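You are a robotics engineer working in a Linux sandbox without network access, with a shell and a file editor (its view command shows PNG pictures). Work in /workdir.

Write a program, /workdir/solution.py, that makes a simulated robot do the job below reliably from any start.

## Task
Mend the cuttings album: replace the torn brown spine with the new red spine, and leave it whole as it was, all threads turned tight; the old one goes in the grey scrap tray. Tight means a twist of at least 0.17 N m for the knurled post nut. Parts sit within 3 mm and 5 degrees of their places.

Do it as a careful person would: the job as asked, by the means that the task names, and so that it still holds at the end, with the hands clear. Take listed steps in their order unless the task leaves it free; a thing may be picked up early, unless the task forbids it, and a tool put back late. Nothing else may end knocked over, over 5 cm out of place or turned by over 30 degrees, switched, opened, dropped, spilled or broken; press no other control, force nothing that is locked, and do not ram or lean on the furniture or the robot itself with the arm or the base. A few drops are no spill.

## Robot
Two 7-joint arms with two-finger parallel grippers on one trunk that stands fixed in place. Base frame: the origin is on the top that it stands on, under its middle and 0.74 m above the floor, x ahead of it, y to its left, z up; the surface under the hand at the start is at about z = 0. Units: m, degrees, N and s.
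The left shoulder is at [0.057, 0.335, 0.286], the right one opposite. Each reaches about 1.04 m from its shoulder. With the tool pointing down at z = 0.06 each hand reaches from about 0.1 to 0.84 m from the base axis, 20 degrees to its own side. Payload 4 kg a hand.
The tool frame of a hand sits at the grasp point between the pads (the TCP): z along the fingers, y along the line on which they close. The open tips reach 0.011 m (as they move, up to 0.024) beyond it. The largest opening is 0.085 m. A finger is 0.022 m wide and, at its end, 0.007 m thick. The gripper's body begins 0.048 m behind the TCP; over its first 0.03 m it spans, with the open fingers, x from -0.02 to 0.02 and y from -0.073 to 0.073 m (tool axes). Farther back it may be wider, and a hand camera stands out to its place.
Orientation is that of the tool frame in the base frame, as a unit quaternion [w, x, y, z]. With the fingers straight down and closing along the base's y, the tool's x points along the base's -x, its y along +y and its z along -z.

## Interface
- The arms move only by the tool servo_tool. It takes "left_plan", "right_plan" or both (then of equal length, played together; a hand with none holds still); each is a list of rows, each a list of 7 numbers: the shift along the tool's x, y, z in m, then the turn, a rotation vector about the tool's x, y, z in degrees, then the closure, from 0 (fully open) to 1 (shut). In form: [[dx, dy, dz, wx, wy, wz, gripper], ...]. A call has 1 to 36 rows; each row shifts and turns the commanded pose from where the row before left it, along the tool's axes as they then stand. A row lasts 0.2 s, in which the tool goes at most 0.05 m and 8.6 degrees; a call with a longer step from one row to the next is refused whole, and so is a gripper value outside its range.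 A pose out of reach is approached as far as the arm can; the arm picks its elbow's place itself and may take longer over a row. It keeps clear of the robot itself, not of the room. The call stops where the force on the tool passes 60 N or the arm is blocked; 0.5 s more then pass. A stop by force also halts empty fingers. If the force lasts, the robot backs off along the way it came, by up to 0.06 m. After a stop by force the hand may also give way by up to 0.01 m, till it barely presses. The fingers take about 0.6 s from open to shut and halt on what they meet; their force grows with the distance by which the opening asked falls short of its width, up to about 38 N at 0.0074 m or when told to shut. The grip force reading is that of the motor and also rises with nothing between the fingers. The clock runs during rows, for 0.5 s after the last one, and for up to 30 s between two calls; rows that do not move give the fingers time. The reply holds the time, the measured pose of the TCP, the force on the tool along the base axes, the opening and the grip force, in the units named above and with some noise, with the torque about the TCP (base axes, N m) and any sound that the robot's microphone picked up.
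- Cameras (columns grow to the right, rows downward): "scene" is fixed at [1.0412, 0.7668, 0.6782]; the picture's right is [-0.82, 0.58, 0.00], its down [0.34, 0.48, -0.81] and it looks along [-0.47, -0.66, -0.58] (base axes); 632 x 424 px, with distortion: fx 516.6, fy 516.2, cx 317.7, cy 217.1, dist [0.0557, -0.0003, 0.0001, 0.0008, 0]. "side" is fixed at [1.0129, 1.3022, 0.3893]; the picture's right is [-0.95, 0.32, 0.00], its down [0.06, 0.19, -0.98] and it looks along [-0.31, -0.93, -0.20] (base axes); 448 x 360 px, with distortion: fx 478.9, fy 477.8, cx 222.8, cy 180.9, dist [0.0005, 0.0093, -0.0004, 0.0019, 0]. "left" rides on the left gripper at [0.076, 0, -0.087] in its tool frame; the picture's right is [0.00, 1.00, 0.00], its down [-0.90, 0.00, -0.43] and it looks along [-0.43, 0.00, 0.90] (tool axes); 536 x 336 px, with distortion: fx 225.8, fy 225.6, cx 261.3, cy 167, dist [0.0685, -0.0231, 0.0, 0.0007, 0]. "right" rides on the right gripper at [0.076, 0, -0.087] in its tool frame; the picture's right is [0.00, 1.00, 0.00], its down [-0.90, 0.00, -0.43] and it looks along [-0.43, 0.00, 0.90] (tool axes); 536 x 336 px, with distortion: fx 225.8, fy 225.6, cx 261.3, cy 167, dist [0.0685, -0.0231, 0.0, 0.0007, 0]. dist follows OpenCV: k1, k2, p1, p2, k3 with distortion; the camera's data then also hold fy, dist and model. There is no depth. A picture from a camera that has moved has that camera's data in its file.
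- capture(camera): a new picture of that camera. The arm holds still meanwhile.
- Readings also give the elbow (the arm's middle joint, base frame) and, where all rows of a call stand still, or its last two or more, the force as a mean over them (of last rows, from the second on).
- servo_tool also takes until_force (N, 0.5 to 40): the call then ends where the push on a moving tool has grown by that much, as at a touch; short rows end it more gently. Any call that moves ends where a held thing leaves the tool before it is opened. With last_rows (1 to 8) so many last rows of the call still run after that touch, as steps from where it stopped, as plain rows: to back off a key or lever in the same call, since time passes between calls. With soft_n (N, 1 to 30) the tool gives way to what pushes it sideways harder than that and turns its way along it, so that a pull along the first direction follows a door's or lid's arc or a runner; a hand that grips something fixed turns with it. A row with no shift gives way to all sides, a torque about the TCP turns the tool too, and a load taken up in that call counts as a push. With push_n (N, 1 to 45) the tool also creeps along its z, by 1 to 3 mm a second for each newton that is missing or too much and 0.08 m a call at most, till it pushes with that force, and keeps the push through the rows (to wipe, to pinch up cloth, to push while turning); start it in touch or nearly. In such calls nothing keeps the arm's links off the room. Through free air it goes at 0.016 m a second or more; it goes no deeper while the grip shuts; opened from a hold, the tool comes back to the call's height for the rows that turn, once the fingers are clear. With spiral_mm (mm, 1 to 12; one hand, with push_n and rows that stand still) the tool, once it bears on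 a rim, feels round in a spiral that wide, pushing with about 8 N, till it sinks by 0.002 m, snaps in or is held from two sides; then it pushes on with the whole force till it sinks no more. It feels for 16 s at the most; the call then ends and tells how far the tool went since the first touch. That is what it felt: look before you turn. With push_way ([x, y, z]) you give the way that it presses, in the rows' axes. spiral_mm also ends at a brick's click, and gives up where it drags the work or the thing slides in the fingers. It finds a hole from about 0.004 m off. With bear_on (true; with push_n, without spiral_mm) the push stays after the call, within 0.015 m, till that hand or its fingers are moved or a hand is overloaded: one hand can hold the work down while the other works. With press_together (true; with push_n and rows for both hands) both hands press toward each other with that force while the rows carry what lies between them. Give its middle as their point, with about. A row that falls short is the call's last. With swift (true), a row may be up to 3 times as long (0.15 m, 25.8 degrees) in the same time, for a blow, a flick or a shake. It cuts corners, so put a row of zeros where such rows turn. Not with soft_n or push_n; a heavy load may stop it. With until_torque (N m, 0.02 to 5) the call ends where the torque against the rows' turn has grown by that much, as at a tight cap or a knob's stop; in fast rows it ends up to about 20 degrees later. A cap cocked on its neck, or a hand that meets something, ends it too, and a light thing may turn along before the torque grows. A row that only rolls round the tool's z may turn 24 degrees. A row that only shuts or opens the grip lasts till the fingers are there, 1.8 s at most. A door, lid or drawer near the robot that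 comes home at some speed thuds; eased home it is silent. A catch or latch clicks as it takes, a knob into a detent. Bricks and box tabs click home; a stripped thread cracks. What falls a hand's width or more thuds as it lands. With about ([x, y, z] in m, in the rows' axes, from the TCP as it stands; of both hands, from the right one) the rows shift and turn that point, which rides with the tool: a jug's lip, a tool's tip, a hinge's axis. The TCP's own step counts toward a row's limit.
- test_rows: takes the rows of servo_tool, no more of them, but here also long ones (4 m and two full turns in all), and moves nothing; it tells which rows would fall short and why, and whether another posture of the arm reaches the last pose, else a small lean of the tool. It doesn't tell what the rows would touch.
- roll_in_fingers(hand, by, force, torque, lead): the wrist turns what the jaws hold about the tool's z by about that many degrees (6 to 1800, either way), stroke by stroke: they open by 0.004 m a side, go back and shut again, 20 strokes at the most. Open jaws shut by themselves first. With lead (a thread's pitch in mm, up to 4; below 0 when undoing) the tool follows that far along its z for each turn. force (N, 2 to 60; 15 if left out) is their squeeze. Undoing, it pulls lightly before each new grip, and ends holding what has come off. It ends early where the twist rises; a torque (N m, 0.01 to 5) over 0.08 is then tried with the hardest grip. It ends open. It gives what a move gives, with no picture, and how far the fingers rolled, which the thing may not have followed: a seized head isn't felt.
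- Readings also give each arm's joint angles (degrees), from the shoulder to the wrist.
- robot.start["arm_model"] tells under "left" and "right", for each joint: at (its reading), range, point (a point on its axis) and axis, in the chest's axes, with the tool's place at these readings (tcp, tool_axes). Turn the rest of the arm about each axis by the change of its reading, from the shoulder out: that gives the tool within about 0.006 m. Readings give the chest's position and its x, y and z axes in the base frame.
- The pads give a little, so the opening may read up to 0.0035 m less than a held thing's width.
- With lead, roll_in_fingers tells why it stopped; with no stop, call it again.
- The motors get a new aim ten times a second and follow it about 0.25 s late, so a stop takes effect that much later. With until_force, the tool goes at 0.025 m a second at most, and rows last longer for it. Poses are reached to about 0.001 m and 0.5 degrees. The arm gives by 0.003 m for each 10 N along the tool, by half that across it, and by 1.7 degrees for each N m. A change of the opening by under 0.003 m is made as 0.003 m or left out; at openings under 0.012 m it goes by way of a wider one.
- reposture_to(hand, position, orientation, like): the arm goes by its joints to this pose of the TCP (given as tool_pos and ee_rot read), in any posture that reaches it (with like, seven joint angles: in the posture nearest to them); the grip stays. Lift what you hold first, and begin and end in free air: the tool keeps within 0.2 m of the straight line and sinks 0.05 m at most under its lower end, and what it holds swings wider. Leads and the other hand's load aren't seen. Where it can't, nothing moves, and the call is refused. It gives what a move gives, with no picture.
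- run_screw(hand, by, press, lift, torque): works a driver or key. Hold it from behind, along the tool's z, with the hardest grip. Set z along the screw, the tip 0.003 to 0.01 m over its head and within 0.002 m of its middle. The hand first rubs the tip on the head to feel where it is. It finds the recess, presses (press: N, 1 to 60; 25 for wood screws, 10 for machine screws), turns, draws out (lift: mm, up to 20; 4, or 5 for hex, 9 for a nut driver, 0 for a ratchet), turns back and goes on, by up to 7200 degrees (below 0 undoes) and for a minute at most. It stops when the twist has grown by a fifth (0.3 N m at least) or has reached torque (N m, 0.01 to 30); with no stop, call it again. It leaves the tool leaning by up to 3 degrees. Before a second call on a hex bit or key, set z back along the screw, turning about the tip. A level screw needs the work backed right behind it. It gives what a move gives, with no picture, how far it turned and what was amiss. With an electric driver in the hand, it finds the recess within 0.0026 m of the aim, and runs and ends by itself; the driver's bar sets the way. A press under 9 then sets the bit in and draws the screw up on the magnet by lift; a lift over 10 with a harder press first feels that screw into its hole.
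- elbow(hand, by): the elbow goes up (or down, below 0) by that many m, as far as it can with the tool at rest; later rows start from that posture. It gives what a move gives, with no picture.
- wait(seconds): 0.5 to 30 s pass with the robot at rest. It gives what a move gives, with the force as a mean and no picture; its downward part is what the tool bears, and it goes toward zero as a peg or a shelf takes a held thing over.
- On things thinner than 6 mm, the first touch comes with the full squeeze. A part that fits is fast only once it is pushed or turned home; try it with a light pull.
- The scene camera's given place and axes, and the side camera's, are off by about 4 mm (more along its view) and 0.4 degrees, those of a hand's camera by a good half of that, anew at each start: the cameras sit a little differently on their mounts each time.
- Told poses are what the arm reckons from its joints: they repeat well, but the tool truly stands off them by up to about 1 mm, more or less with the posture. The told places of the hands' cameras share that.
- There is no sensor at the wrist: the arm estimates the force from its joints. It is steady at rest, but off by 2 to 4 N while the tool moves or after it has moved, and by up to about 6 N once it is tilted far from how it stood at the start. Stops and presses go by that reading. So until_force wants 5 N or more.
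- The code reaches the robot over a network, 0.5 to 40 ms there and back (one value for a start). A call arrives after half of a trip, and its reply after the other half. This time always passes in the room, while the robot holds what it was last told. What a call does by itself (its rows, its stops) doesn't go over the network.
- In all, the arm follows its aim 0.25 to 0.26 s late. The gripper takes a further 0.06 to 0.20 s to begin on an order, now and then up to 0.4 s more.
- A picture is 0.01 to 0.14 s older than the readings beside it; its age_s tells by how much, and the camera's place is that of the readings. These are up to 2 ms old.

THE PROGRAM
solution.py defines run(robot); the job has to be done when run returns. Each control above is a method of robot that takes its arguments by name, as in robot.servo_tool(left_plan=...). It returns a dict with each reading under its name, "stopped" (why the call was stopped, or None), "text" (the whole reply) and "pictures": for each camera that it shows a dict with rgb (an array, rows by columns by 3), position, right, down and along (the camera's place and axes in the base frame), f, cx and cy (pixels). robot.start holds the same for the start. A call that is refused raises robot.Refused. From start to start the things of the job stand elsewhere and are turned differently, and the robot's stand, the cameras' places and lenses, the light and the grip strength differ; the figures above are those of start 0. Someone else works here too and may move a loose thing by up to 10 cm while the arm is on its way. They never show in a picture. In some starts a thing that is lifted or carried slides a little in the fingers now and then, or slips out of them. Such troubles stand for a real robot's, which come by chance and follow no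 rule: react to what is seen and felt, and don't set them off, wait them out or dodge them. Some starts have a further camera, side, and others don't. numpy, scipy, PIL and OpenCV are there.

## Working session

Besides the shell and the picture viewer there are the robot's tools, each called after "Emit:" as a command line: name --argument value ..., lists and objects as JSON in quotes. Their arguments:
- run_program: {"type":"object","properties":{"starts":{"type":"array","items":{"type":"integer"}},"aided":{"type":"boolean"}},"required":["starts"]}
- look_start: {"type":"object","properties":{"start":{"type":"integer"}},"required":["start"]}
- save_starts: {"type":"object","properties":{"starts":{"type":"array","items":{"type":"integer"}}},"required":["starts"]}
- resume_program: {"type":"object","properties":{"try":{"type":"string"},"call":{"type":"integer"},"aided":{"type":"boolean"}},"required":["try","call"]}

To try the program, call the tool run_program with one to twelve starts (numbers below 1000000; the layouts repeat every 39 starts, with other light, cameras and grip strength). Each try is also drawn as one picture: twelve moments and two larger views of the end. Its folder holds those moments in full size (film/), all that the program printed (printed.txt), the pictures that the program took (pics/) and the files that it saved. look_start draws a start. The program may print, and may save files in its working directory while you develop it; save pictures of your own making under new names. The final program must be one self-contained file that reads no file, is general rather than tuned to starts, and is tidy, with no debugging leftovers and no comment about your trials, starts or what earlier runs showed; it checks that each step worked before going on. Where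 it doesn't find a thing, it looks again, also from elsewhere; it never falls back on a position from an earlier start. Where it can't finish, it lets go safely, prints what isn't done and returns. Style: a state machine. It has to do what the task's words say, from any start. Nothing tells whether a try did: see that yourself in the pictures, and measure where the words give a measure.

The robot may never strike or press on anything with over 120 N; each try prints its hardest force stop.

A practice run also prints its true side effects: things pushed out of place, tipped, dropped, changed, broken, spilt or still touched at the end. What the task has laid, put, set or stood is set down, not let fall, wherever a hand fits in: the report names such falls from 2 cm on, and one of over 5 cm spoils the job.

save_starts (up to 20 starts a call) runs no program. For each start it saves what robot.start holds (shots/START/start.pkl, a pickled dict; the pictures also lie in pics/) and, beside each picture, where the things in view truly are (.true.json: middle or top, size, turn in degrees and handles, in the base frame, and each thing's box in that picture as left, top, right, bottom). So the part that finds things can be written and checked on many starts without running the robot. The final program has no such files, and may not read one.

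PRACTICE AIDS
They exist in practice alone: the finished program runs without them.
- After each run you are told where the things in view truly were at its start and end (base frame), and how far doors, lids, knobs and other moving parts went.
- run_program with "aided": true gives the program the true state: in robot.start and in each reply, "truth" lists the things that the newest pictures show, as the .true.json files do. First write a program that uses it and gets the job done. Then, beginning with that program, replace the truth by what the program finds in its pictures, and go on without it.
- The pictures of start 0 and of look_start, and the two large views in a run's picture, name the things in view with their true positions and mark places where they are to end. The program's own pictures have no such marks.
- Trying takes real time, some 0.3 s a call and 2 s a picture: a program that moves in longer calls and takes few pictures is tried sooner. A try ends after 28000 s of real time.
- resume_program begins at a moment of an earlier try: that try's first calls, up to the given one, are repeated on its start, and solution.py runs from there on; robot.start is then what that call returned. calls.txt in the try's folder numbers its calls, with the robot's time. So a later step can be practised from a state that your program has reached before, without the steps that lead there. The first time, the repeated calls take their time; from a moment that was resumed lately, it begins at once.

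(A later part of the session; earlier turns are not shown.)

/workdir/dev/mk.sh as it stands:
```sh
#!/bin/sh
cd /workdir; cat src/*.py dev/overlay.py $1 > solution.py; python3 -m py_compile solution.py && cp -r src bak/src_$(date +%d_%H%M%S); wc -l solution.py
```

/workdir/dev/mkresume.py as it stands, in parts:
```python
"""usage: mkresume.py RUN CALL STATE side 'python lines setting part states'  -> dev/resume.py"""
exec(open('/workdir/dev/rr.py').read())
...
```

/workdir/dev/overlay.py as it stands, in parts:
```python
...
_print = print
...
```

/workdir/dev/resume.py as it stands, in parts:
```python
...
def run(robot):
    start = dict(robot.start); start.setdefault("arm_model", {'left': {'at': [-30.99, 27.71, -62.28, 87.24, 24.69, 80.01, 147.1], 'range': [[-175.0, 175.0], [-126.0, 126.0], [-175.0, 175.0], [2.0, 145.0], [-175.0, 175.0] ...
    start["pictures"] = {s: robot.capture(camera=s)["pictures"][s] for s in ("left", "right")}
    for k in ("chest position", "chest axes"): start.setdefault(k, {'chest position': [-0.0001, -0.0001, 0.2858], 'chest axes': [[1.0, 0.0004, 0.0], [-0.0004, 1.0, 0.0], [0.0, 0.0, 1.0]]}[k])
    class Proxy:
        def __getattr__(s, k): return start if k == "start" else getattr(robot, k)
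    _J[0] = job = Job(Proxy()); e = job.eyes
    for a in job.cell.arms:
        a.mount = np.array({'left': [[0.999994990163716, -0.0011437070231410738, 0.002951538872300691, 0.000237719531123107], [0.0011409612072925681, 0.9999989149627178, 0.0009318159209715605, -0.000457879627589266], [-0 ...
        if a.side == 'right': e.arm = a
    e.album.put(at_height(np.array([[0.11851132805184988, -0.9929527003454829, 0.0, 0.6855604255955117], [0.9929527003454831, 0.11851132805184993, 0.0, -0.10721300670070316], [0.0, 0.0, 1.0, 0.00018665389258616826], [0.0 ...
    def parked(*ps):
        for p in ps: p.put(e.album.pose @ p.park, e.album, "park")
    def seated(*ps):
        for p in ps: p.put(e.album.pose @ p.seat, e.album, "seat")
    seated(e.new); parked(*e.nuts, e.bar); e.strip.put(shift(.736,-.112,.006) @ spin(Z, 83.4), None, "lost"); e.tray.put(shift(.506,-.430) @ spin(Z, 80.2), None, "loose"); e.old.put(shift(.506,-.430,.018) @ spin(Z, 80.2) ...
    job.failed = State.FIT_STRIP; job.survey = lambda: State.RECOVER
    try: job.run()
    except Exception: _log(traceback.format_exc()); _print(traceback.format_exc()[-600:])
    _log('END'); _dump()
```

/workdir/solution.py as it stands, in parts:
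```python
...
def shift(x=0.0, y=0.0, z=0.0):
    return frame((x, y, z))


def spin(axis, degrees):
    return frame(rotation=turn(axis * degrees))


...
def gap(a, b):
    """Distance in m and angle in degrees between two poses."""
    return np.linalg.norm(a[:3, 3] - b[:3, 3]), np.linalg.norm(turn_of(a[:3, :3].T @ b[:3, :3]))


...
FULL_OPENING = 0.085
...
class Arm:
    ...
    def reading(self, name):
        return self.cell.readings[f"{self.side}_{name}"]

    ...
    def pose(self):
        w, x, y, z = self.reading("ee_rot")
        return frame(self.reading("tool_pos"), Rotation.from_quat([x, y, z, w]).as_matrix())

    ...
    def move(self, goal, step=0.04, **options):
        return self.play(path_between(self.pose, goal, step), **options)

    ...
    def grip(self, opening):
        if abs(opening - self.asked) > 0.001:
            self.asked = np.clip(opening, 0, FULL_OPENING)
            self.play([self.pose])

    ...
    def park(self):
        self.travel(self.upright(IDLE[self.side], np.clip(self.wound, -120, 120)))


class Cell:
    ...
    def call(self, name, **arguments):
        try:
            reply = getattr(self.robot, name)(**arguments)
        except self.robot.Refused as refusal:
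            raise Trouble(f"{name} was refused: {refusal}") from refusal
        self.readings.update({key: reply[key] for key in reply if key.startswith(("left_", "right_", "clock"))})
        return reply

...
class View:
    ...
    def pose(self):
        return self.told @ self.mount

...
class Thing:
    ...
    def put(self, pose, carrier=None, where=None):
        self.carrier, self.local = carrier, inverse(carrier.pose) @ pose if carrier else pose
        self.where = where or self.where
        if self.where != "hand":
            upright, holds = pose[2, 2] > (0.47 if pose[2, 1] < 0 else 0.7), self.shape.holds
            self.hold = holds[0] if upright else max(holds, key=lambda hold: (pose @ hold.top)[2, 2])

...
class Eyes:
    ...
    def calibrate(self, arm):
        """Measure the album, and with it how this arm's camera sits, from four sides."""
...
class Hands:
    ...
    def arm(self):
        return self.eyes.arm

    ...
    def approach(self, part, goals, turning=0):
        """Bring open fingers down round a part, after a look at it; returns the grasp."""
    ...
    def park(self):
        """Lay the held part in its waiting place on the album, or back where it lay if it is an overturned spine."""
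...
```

View /workdir/tmp/o.png

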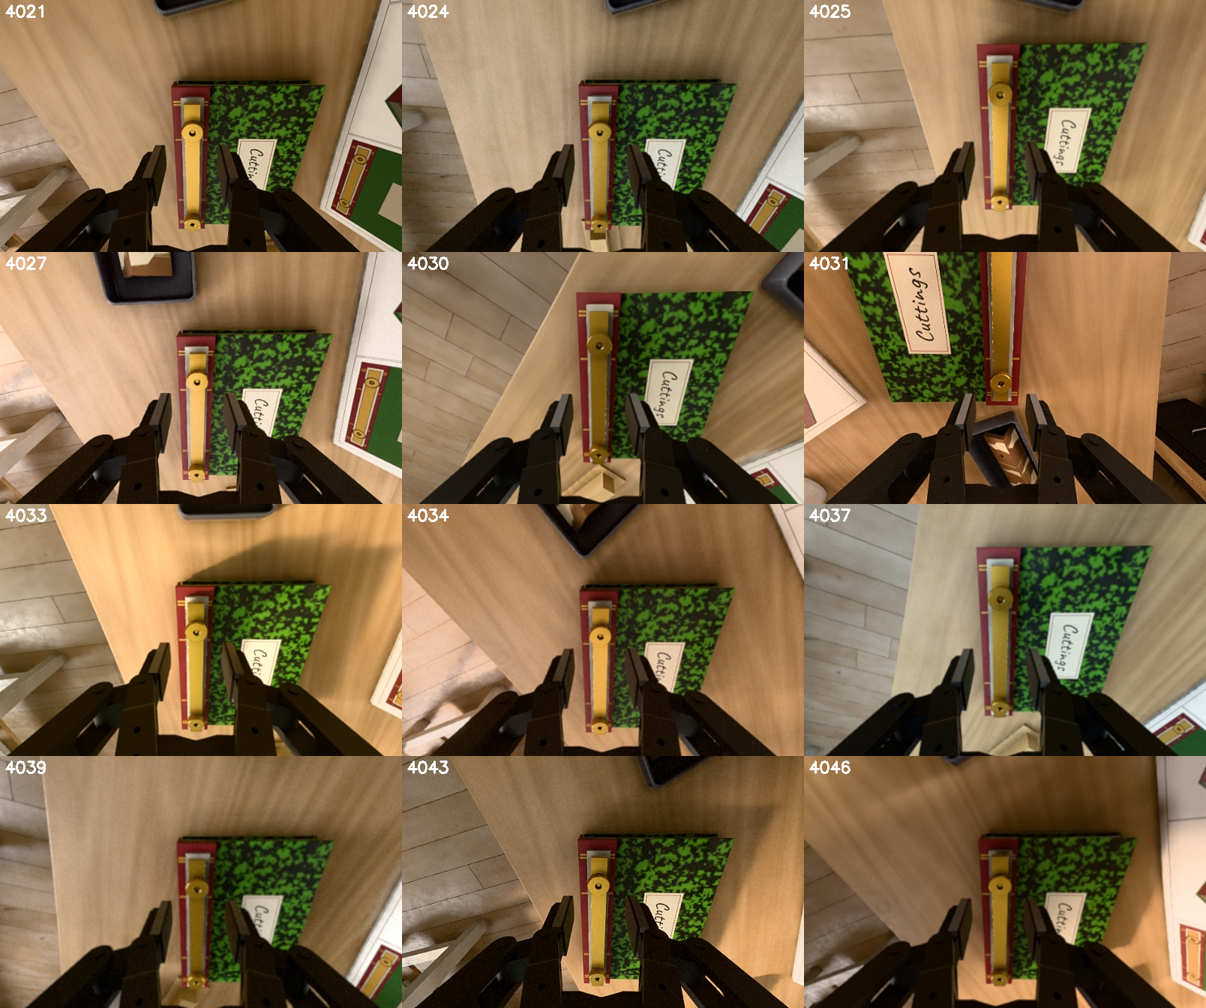

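```bash
cd /workdir && cp solution.py bak/solution_final.py && python - <<'E'
s=open('dev/resume.py').read()
head=s[:s.index('    for a in job.cell.arms:')]
open('dev/tight.py','w').write(head+'''    for a in job.cell.arms: a.asked = min(a.opening, FULL_OPENING)
    e.album.put(shift(.592, -.016) @ spin(Z, 64), None, "loose"); e.work_area = e.album.pose[:2, 3]
    e.old.where = "unknown"; e.new.put(e.album.pose @ e.new.seat, e.album, "seat")
    try:
        for a in job.cell.arms[::-1]: e.calibrate(a)
        for nut in e.nuts:
            job.hands.approach(nut, lambda: [nut.pose], 1); arm = e.arm
            arm.grip(0); t0 = arm.reading("torque")[2]; p0 = arm.pose; out = []
            for k in range(14):
                arm.move(arm.pose @ spin(Z, 1.0)); job.cell.call("wait", seconds=0.5)
                t = arm.reading("torque")[2] - t0; out.append("%.1f:%.2f" % (gap(p0, arm.pose)[1], t))
                if abs(t) > 0.24: break
            _print("nut", np.round(nut.pose[:2, 3], 3), "degrees:torque", *out)
            arm.grip(0.04); arm.move(shift(z=0.05) @ arm.pose, 0.015)
        for a in job.cell.arms: a.park()
    except Exception: _print(traceback.format_exc()[-600:])
''')
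E
sh dev/mk.sh dev/tight.py
```

```text
1753 solution.py
```

Emit:
resume_program --try "057_start4034" --call 553

```text
start 4034: the program ran to its end; ended at 1398 s after 104 calls; force stops 0; side effects: none; picture: runs/058_start4034/film.png
truly, at the start (base frame, m): green album block middle [0.534, 0.013, 0.03], turned 63.0 degrees; new red spine middle [0.606, 0.401, 0.004], turned -72.0 degrees; packing strip middle [0.593, -0.016, 0.043], turned 63.0 degrees; brass clamp bar middle [0.593, -0.016, 0.05], turned 63.0 degrees; knurled post nut middle [0.559, -0.083, 0.059], turned 63.0 degrees; knurled post nut middle [0.626, 0.051, 0.059], turned 63.0 degrees; torn brown spine middle [0.594, -0.017, 0.023], turned 63.0 degrees; grey scrap tray top [0.534, -0.309, 0.004], turned 105.0 degrees; grey scrap tray middle [0.534, -0.309, 0.015], turned 105.0 degrees; spine rest middle [0.485, 0.313, 0.018], turned 93.0 degrees; album leaflet middle [0.22, -0.039, 0.133], turned 108.0 degrees; small yellow t-shirt middle [0.302, -0.503, 0.043], its own corners (two of the hem, then the upper outer ends) [[0.365, -0.515, 0.007], [0.286, -0.527, 0.007], [0.279, -0.435, 0.026], [0.357, -0.56, 0.006]], the middle of its top edge [0.211, -0.449, 0.006], 15% lying open; small linen hamper middle [0.305, -0.502, 0.045], turned 90.0 degrees
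truly, at the end (base frame, m): green album block middle [0.532, 0.013, 0.03], turned 64.0 degrees; new red spine middle [0.594, -0.016, 0.023], turned 64.0 degrees; packing strip middle [0.592, -0.016, 0.043], turned 64.0 degrees; brass clamp bar middle [0.592, -0.015, 0.05], turned 64.0 degrees; knurled post nut middle [0.559, -0.083, 0.059], turned 176.0 degrees; knurled post nut middle [0.625, 0.052, 0.059], turned -70.0 degrees; torn brown spine middle [0.543, -0.309, 0.008], turned 105.0 degrees; grey scrap tray top [0.534, -0.309, 0.004], turned 105.0 degrees; red patch lead middle [0.394, 0.5, 0.003]; red patch plug middle [0.281, 0.517, 0.007], turned 90.0 degrees; red patch plug middle [0.281, 0.483, 0.007], turned 90.0 degrees; white patch plug middle [0.281, 0.544, 0.007], turned 90.0 degrees; white patch lead middle [0.394, 0.56, 0.003]; white patch plug middle [0.281, 0.578, 0.007], turned 90.0 degrees; album leaflet middle [0.22, -0.039, 0.133], turned 108.0 degrees; small yellow t-shirt middle [0.302, -0.503, 0.043], its own corners (two of the hem, then the upper outer ends) [[0.365, -0.515, 0.007], [0.286, -0.527, 0.007], [0.279, -0.435, 0.026], [0.357, -0.56, 0.006]], the middle of its top edge [0.211, -0.449, 0.006], 15% lying open
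nut [0.625 0.051] degrees:torque 0.7:0.25
nut [ 0.558 -0.083] degrees:torque 1.0:-0.07 1.7:0.01 2.9:-0.18 3.8:-0.05 4.8:-0.02 5.8:-0.16 6.7:0.08 7.5:0.05 8.5:0.14 9.3:0.05 10.5:0.24
```

```bash
cd /workdir && python - <<'E'
s=open('dev/tight.py').read()
a=s.index('        for nut in e.nuts:\n'); b=s.index('        for a in job.cell.arms: a.park()')
s=s[:a]+'''        for nut in e.nuts[::-1]:
            job.hands.approach(nut, lambda: [nut.pose], 1); arm = e.arm
            def T():
                job.cell.call("wait", seconds=1.0); return arm.reading("torque")[2]
            free = [T() for _ in range(3)]
            arm.grip(0); shut = [T() for _ in range(3)]; p0 = arm.pose; out = []
            _print("nut", np.round(nut.pose[:2, 3], 3), arm.side, "open", free, "shut", shut, "width", arm.opening, "grip", arm.reading("grasp_force"))
            for k in range(6):
                arm.move(arm.pose @ spin(Z, 3.0)); out.append("%.1f:%.2f/%.2f" % (gap(p0, arm.pose)[1], T(), T()))
            arm.grip(0.04); _print("   degrees:torque", *out, "| open again", [T() for _ in range(3)])
            arm.move(shift(z=0.05) @ arm.pose, 0.015)
'''+s[b:]
open('dev/tight.py','w').write(s)
E
sh dev/mk.sh dev/tight.py
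```

```text
1755 solution.py
```

Emit:
resume_program --try "057_start4034" --call 553

```text
start 4034: the program ran to its end; ended at 1453 s after 136 calls; force stops 0; side effects: none; picture: runs/059_start4034/film.png
truly, at the start (base frame, m): green album block middle [0.534, 0.013, 0.03], turned 63.0 degrees; new red spine middle [0.606, 0.401, 0.004], turned -72.0 degrees; packing strip middle [0.593, -0.016, 0.043], turned 63.0 degrees; brass clamp bar middle [0.593, -0.016, 0.05], turned 63.0 degrees; knurled post nut middle [0.559, -0.083, 0.059], turned 63.0 degrees; knurled post nut middle [0.626, 0.051, 0.059], turned 63.0 degrees; torn brown spine middle [0.594, -0.017, 0.023], turned 63.0 degrees; grey scrap tray top [0.534, -0.309, 0.004], turned 105.0 degrees; grey scrap tray middle [0.534, -0.309, 0.015], turned 105.0 degrees; spine rest middle [0.485, 0.313, 0.018], turned 93.0 degrees; album leaflet middle [0.22, -0.039, 0.133], turned 108.0 degrees; small yellow t-shirt middle [0.302, -0.503, 0.043], its own corners (two of the hem, then the upper outer ends) [[0.365, -0.515, 0.007], [0.286, -0.527, 0.007], [0.279, -0.435, 0.026], [0.357, -0.56, 0.006]], the middle of its top edge [0.211, -0.449, 0.006], 15% lying open; small linen hamper middle [0.305, -0.502, 0.045], turned 90.0 degrees
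truly, at the end (base frame, m): green album block middle [0.532, 0.014, 0.03], turned 64.0 degrees; new red spine middle [0.594, -0.016, 0.023], turned 64.0 degrees; packing strip middle [0.592, -0.016, 0.043], turned 64.0 degrees; brass clamp bar middle [0.592, -0.015, 0.05], turned 64.0 degrees; knurled post nut middle [0.559, -0.083, 0.059], turned 175.0 degrees; knurled post nut middle [0.625, 0.052, 0.059], turned -71.0 degrees; torn brown spine middle [0.543, -0.309, 0.008], turned 105.0 degrees; grey scrap tray top [0.534, -0.309, 0.004], turned 105.0 degrees; red patch lead middle [0.394, 0.5, 0.003]; red patch plug middle [0.281, 0.483, 0.007], turned 90.0 degrees; red patch plug middle [0.281, 0.517, 0.007], turned 90.0 degrees; white patch plug middle [0.281, 0.544, 0.007], turned 90.0 degrees; white patch lead middle [0.394, 0.56, 0.003]; white patch plug middle [0.281, 0.578, 0.007], turned 90.0 degrees; album leaflet middle [0.22, -0.039, 0.133], turned 108.0 degrees; small yellow t-shirt middle [0.302, -0.503, 0.043], its own corners (two of the hem, then the upper outer ends) [[0.365, -0.515, 0.007], [0.286, -0.527, 0.007], [0.279, -0.435, 0.026], [0.357, -0.56, 0.006]], the middle of its top edge [0.211, -0.449, 0.006], 15% lying open
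nut [ 0.558 -0.083] left open [0.07, 0.07, 0.07] shut [-0.04, 0.07, -0.1] width 0.0248 grip 37.9
   degrees:torque 2.8:0.12/0.04 5.8:0.23/0.16 8.6:0.39/0.20 11.3:0.30/0.23 14.0:0.55/0.10 17.1:0.35/0.41 | open again [0.07, 0.08, 0.07]
nut [0.625 0.051] left open [0.16, 0.16, 0.16] shut [0.39, 0.18, 0.22] width 0.024 grip 38.0
   degrees:torque 2.4:0.24/0.37 5.4:0.52/0.24 8.7:0.42/0.08 11.7:0.16/0.26 14.9:0.37/0.06 17.8:0.09/0.19 | open again [0.13, 0.12, 0.12]
```

```bash
cd /workdir && cp bak/solution_final.py solution.py && cat src/*.py | cmp - solution.py && python3 -m py_compile solution.py && echo OK && wc -l solution.py && grep -nE "open\(|pickle|imwrite|truth|\.save\(|np\.load" solution.py; head -40 solution.py; tail -60 solution.py
```

```text
OK
1665 solution.py
"""Mend the cuttings album: swap the torn brown spine for the new red one."""
import collections
import contextlib
import copy
import enum
import itertools
import typing

import cv2
import numpy as np
from scipy.spatial.transform import Rotation

X, Y, Z = np.eye(3)


# ---------------------------------------------------------------- geometry

def turn(vector):
    """Rotation matrix of a rotation vector in degrees."""
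    return cv2.Rodrigues(np.radians(np.asarray(vector, float)))[0]


def turn_of(matrix):
    """Rotation vector, in degrees, of a rotation matrix."""
    return Rotation.from_matrix(matrix).as_rotvec(degrees=True)


def frame(position=(0, 0, 0), rotation=np.eye(3)):
    pose = np.eye(4)
    pose[:3, :3], pose[:3, 3] = rotation, position
    return pose


def shift(x=0.0, y=0.0, z=0.0):
    return frame((x, y, z))


def spin(axis, degrees):
    return frame(rotation=turn(axis * degrees))

            hands.park()
            return State.FIT_SPINE
        hands.thread(new.seat @ spin(X, -1.5))
        hands.release(album.pose @ new.seat, album, "seat")
        self.eyes.confirm(new)
        return State.FIT_STRIP

    def fit_strip(self):
        self.hands.put_on(self.eyes.strip)
        return State.FIT_BAR

    def fit_bar(self):
        self.hands.put_on(self.eyes.bar)
        return State.DO_UP_NUTS

    def do_up_nuts(self):
        for nut in self.eyes.nuts:
            if nut.where != "tight":
                self.hands.screw_on(nut)
        return State.INSPECT

    def inspect(self):
        eyes = self.eyes
        eyes.find(eyes.album)
        for nut in eyes.nuts:
            eyes.confirm(nut)
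        for arm in self.cell.arms:
            arm.park()
        print("The album is mended.")
        return State.DONE

    def free_hand(self):
        if self.eyes.arm:
            try:
                self.hands.let_go()
            finally:
                self.eyes.arm.untangle()

    def recover(self):
        eyes = self.eyes
        self.free_hand()
        if self.failed is not State.SURVEY and not eyes.new.standing:
            eyes.find(eyes.album)
            for part in eyes.parts:
                if part.where == "lost":
                    eyes.find(part)
        return self.failed

    def give_up(self):
        steps = list(State)
        undone = steps[steps.index(self.failed):steps.index(State.RECOVER)]
        print("Not done: " + "; ".join(step.value for step in undone) + ".")
        self.free_hand()
        for arm in self.cell.arms:
            arm.park()
        return State.DONE


def run(robot):
    Job(robot).run()
```

```bash
cd /workdir && ls; ls -d */057* 2>/dev/null | head -20; for f in $(find . -path '*057*' -name 'solution*.py' 2>/dev/null | head -3); do cmp $f solution.py && echo same $f; done; for f in $(find . -path '*057*' -name printed.txt | sort); do echo "== $f"; cat $f; done
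```

```text
__pycache__
bak
dev
pics
runs
shots
solution.py
src
start0
tmp
runs/057_start4021
runs/057_start4024
runs/057_start4025
runs/057_start4027
runs/057_start4030
runs/057_start4031
runs/057_start4033
runs/057_start4034
runs/057_start4037
runs/057_start4039
runs/057_start4043
runs/057_start4046
same ./runs/057_start4030/solution.py
same ./runs/057_start4034/solution.py
same ./runs/057_start4037/solution.py
== ./runs/057_start4021/printed.txt
The album is mended.
== ./runs/057_start4024/printed.txt
Trouble while taking the post nuts off: the post nut slipped out of the fingers.
The album is mended.
== ./runs/057_start4025/printed.txt
Trouble while taking the post nuts off: the post nut slipped out of the fingers.
The album is mended.
== ./runs/057_start4027/printed.txt
The album is mended.
== ./runs/057_start4030/printed.txt
The album is mended.
== ./runs/057_start4031/printed.txt
The album is mended.
== ./runs/057_start4033/printed.txt
The album is mended.
== ./runs/057_start4034/printed.txt
The album is mended.
== ./runs/057_start4037/printed.txt
The album is mended.
== ./runs/057_start4039/printed.txt
The album is mended.
== ./runs/057_start4043/printed.txt
The album is mended.
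== ./runs/057_start4046/printed.txt
The album is mended.
```

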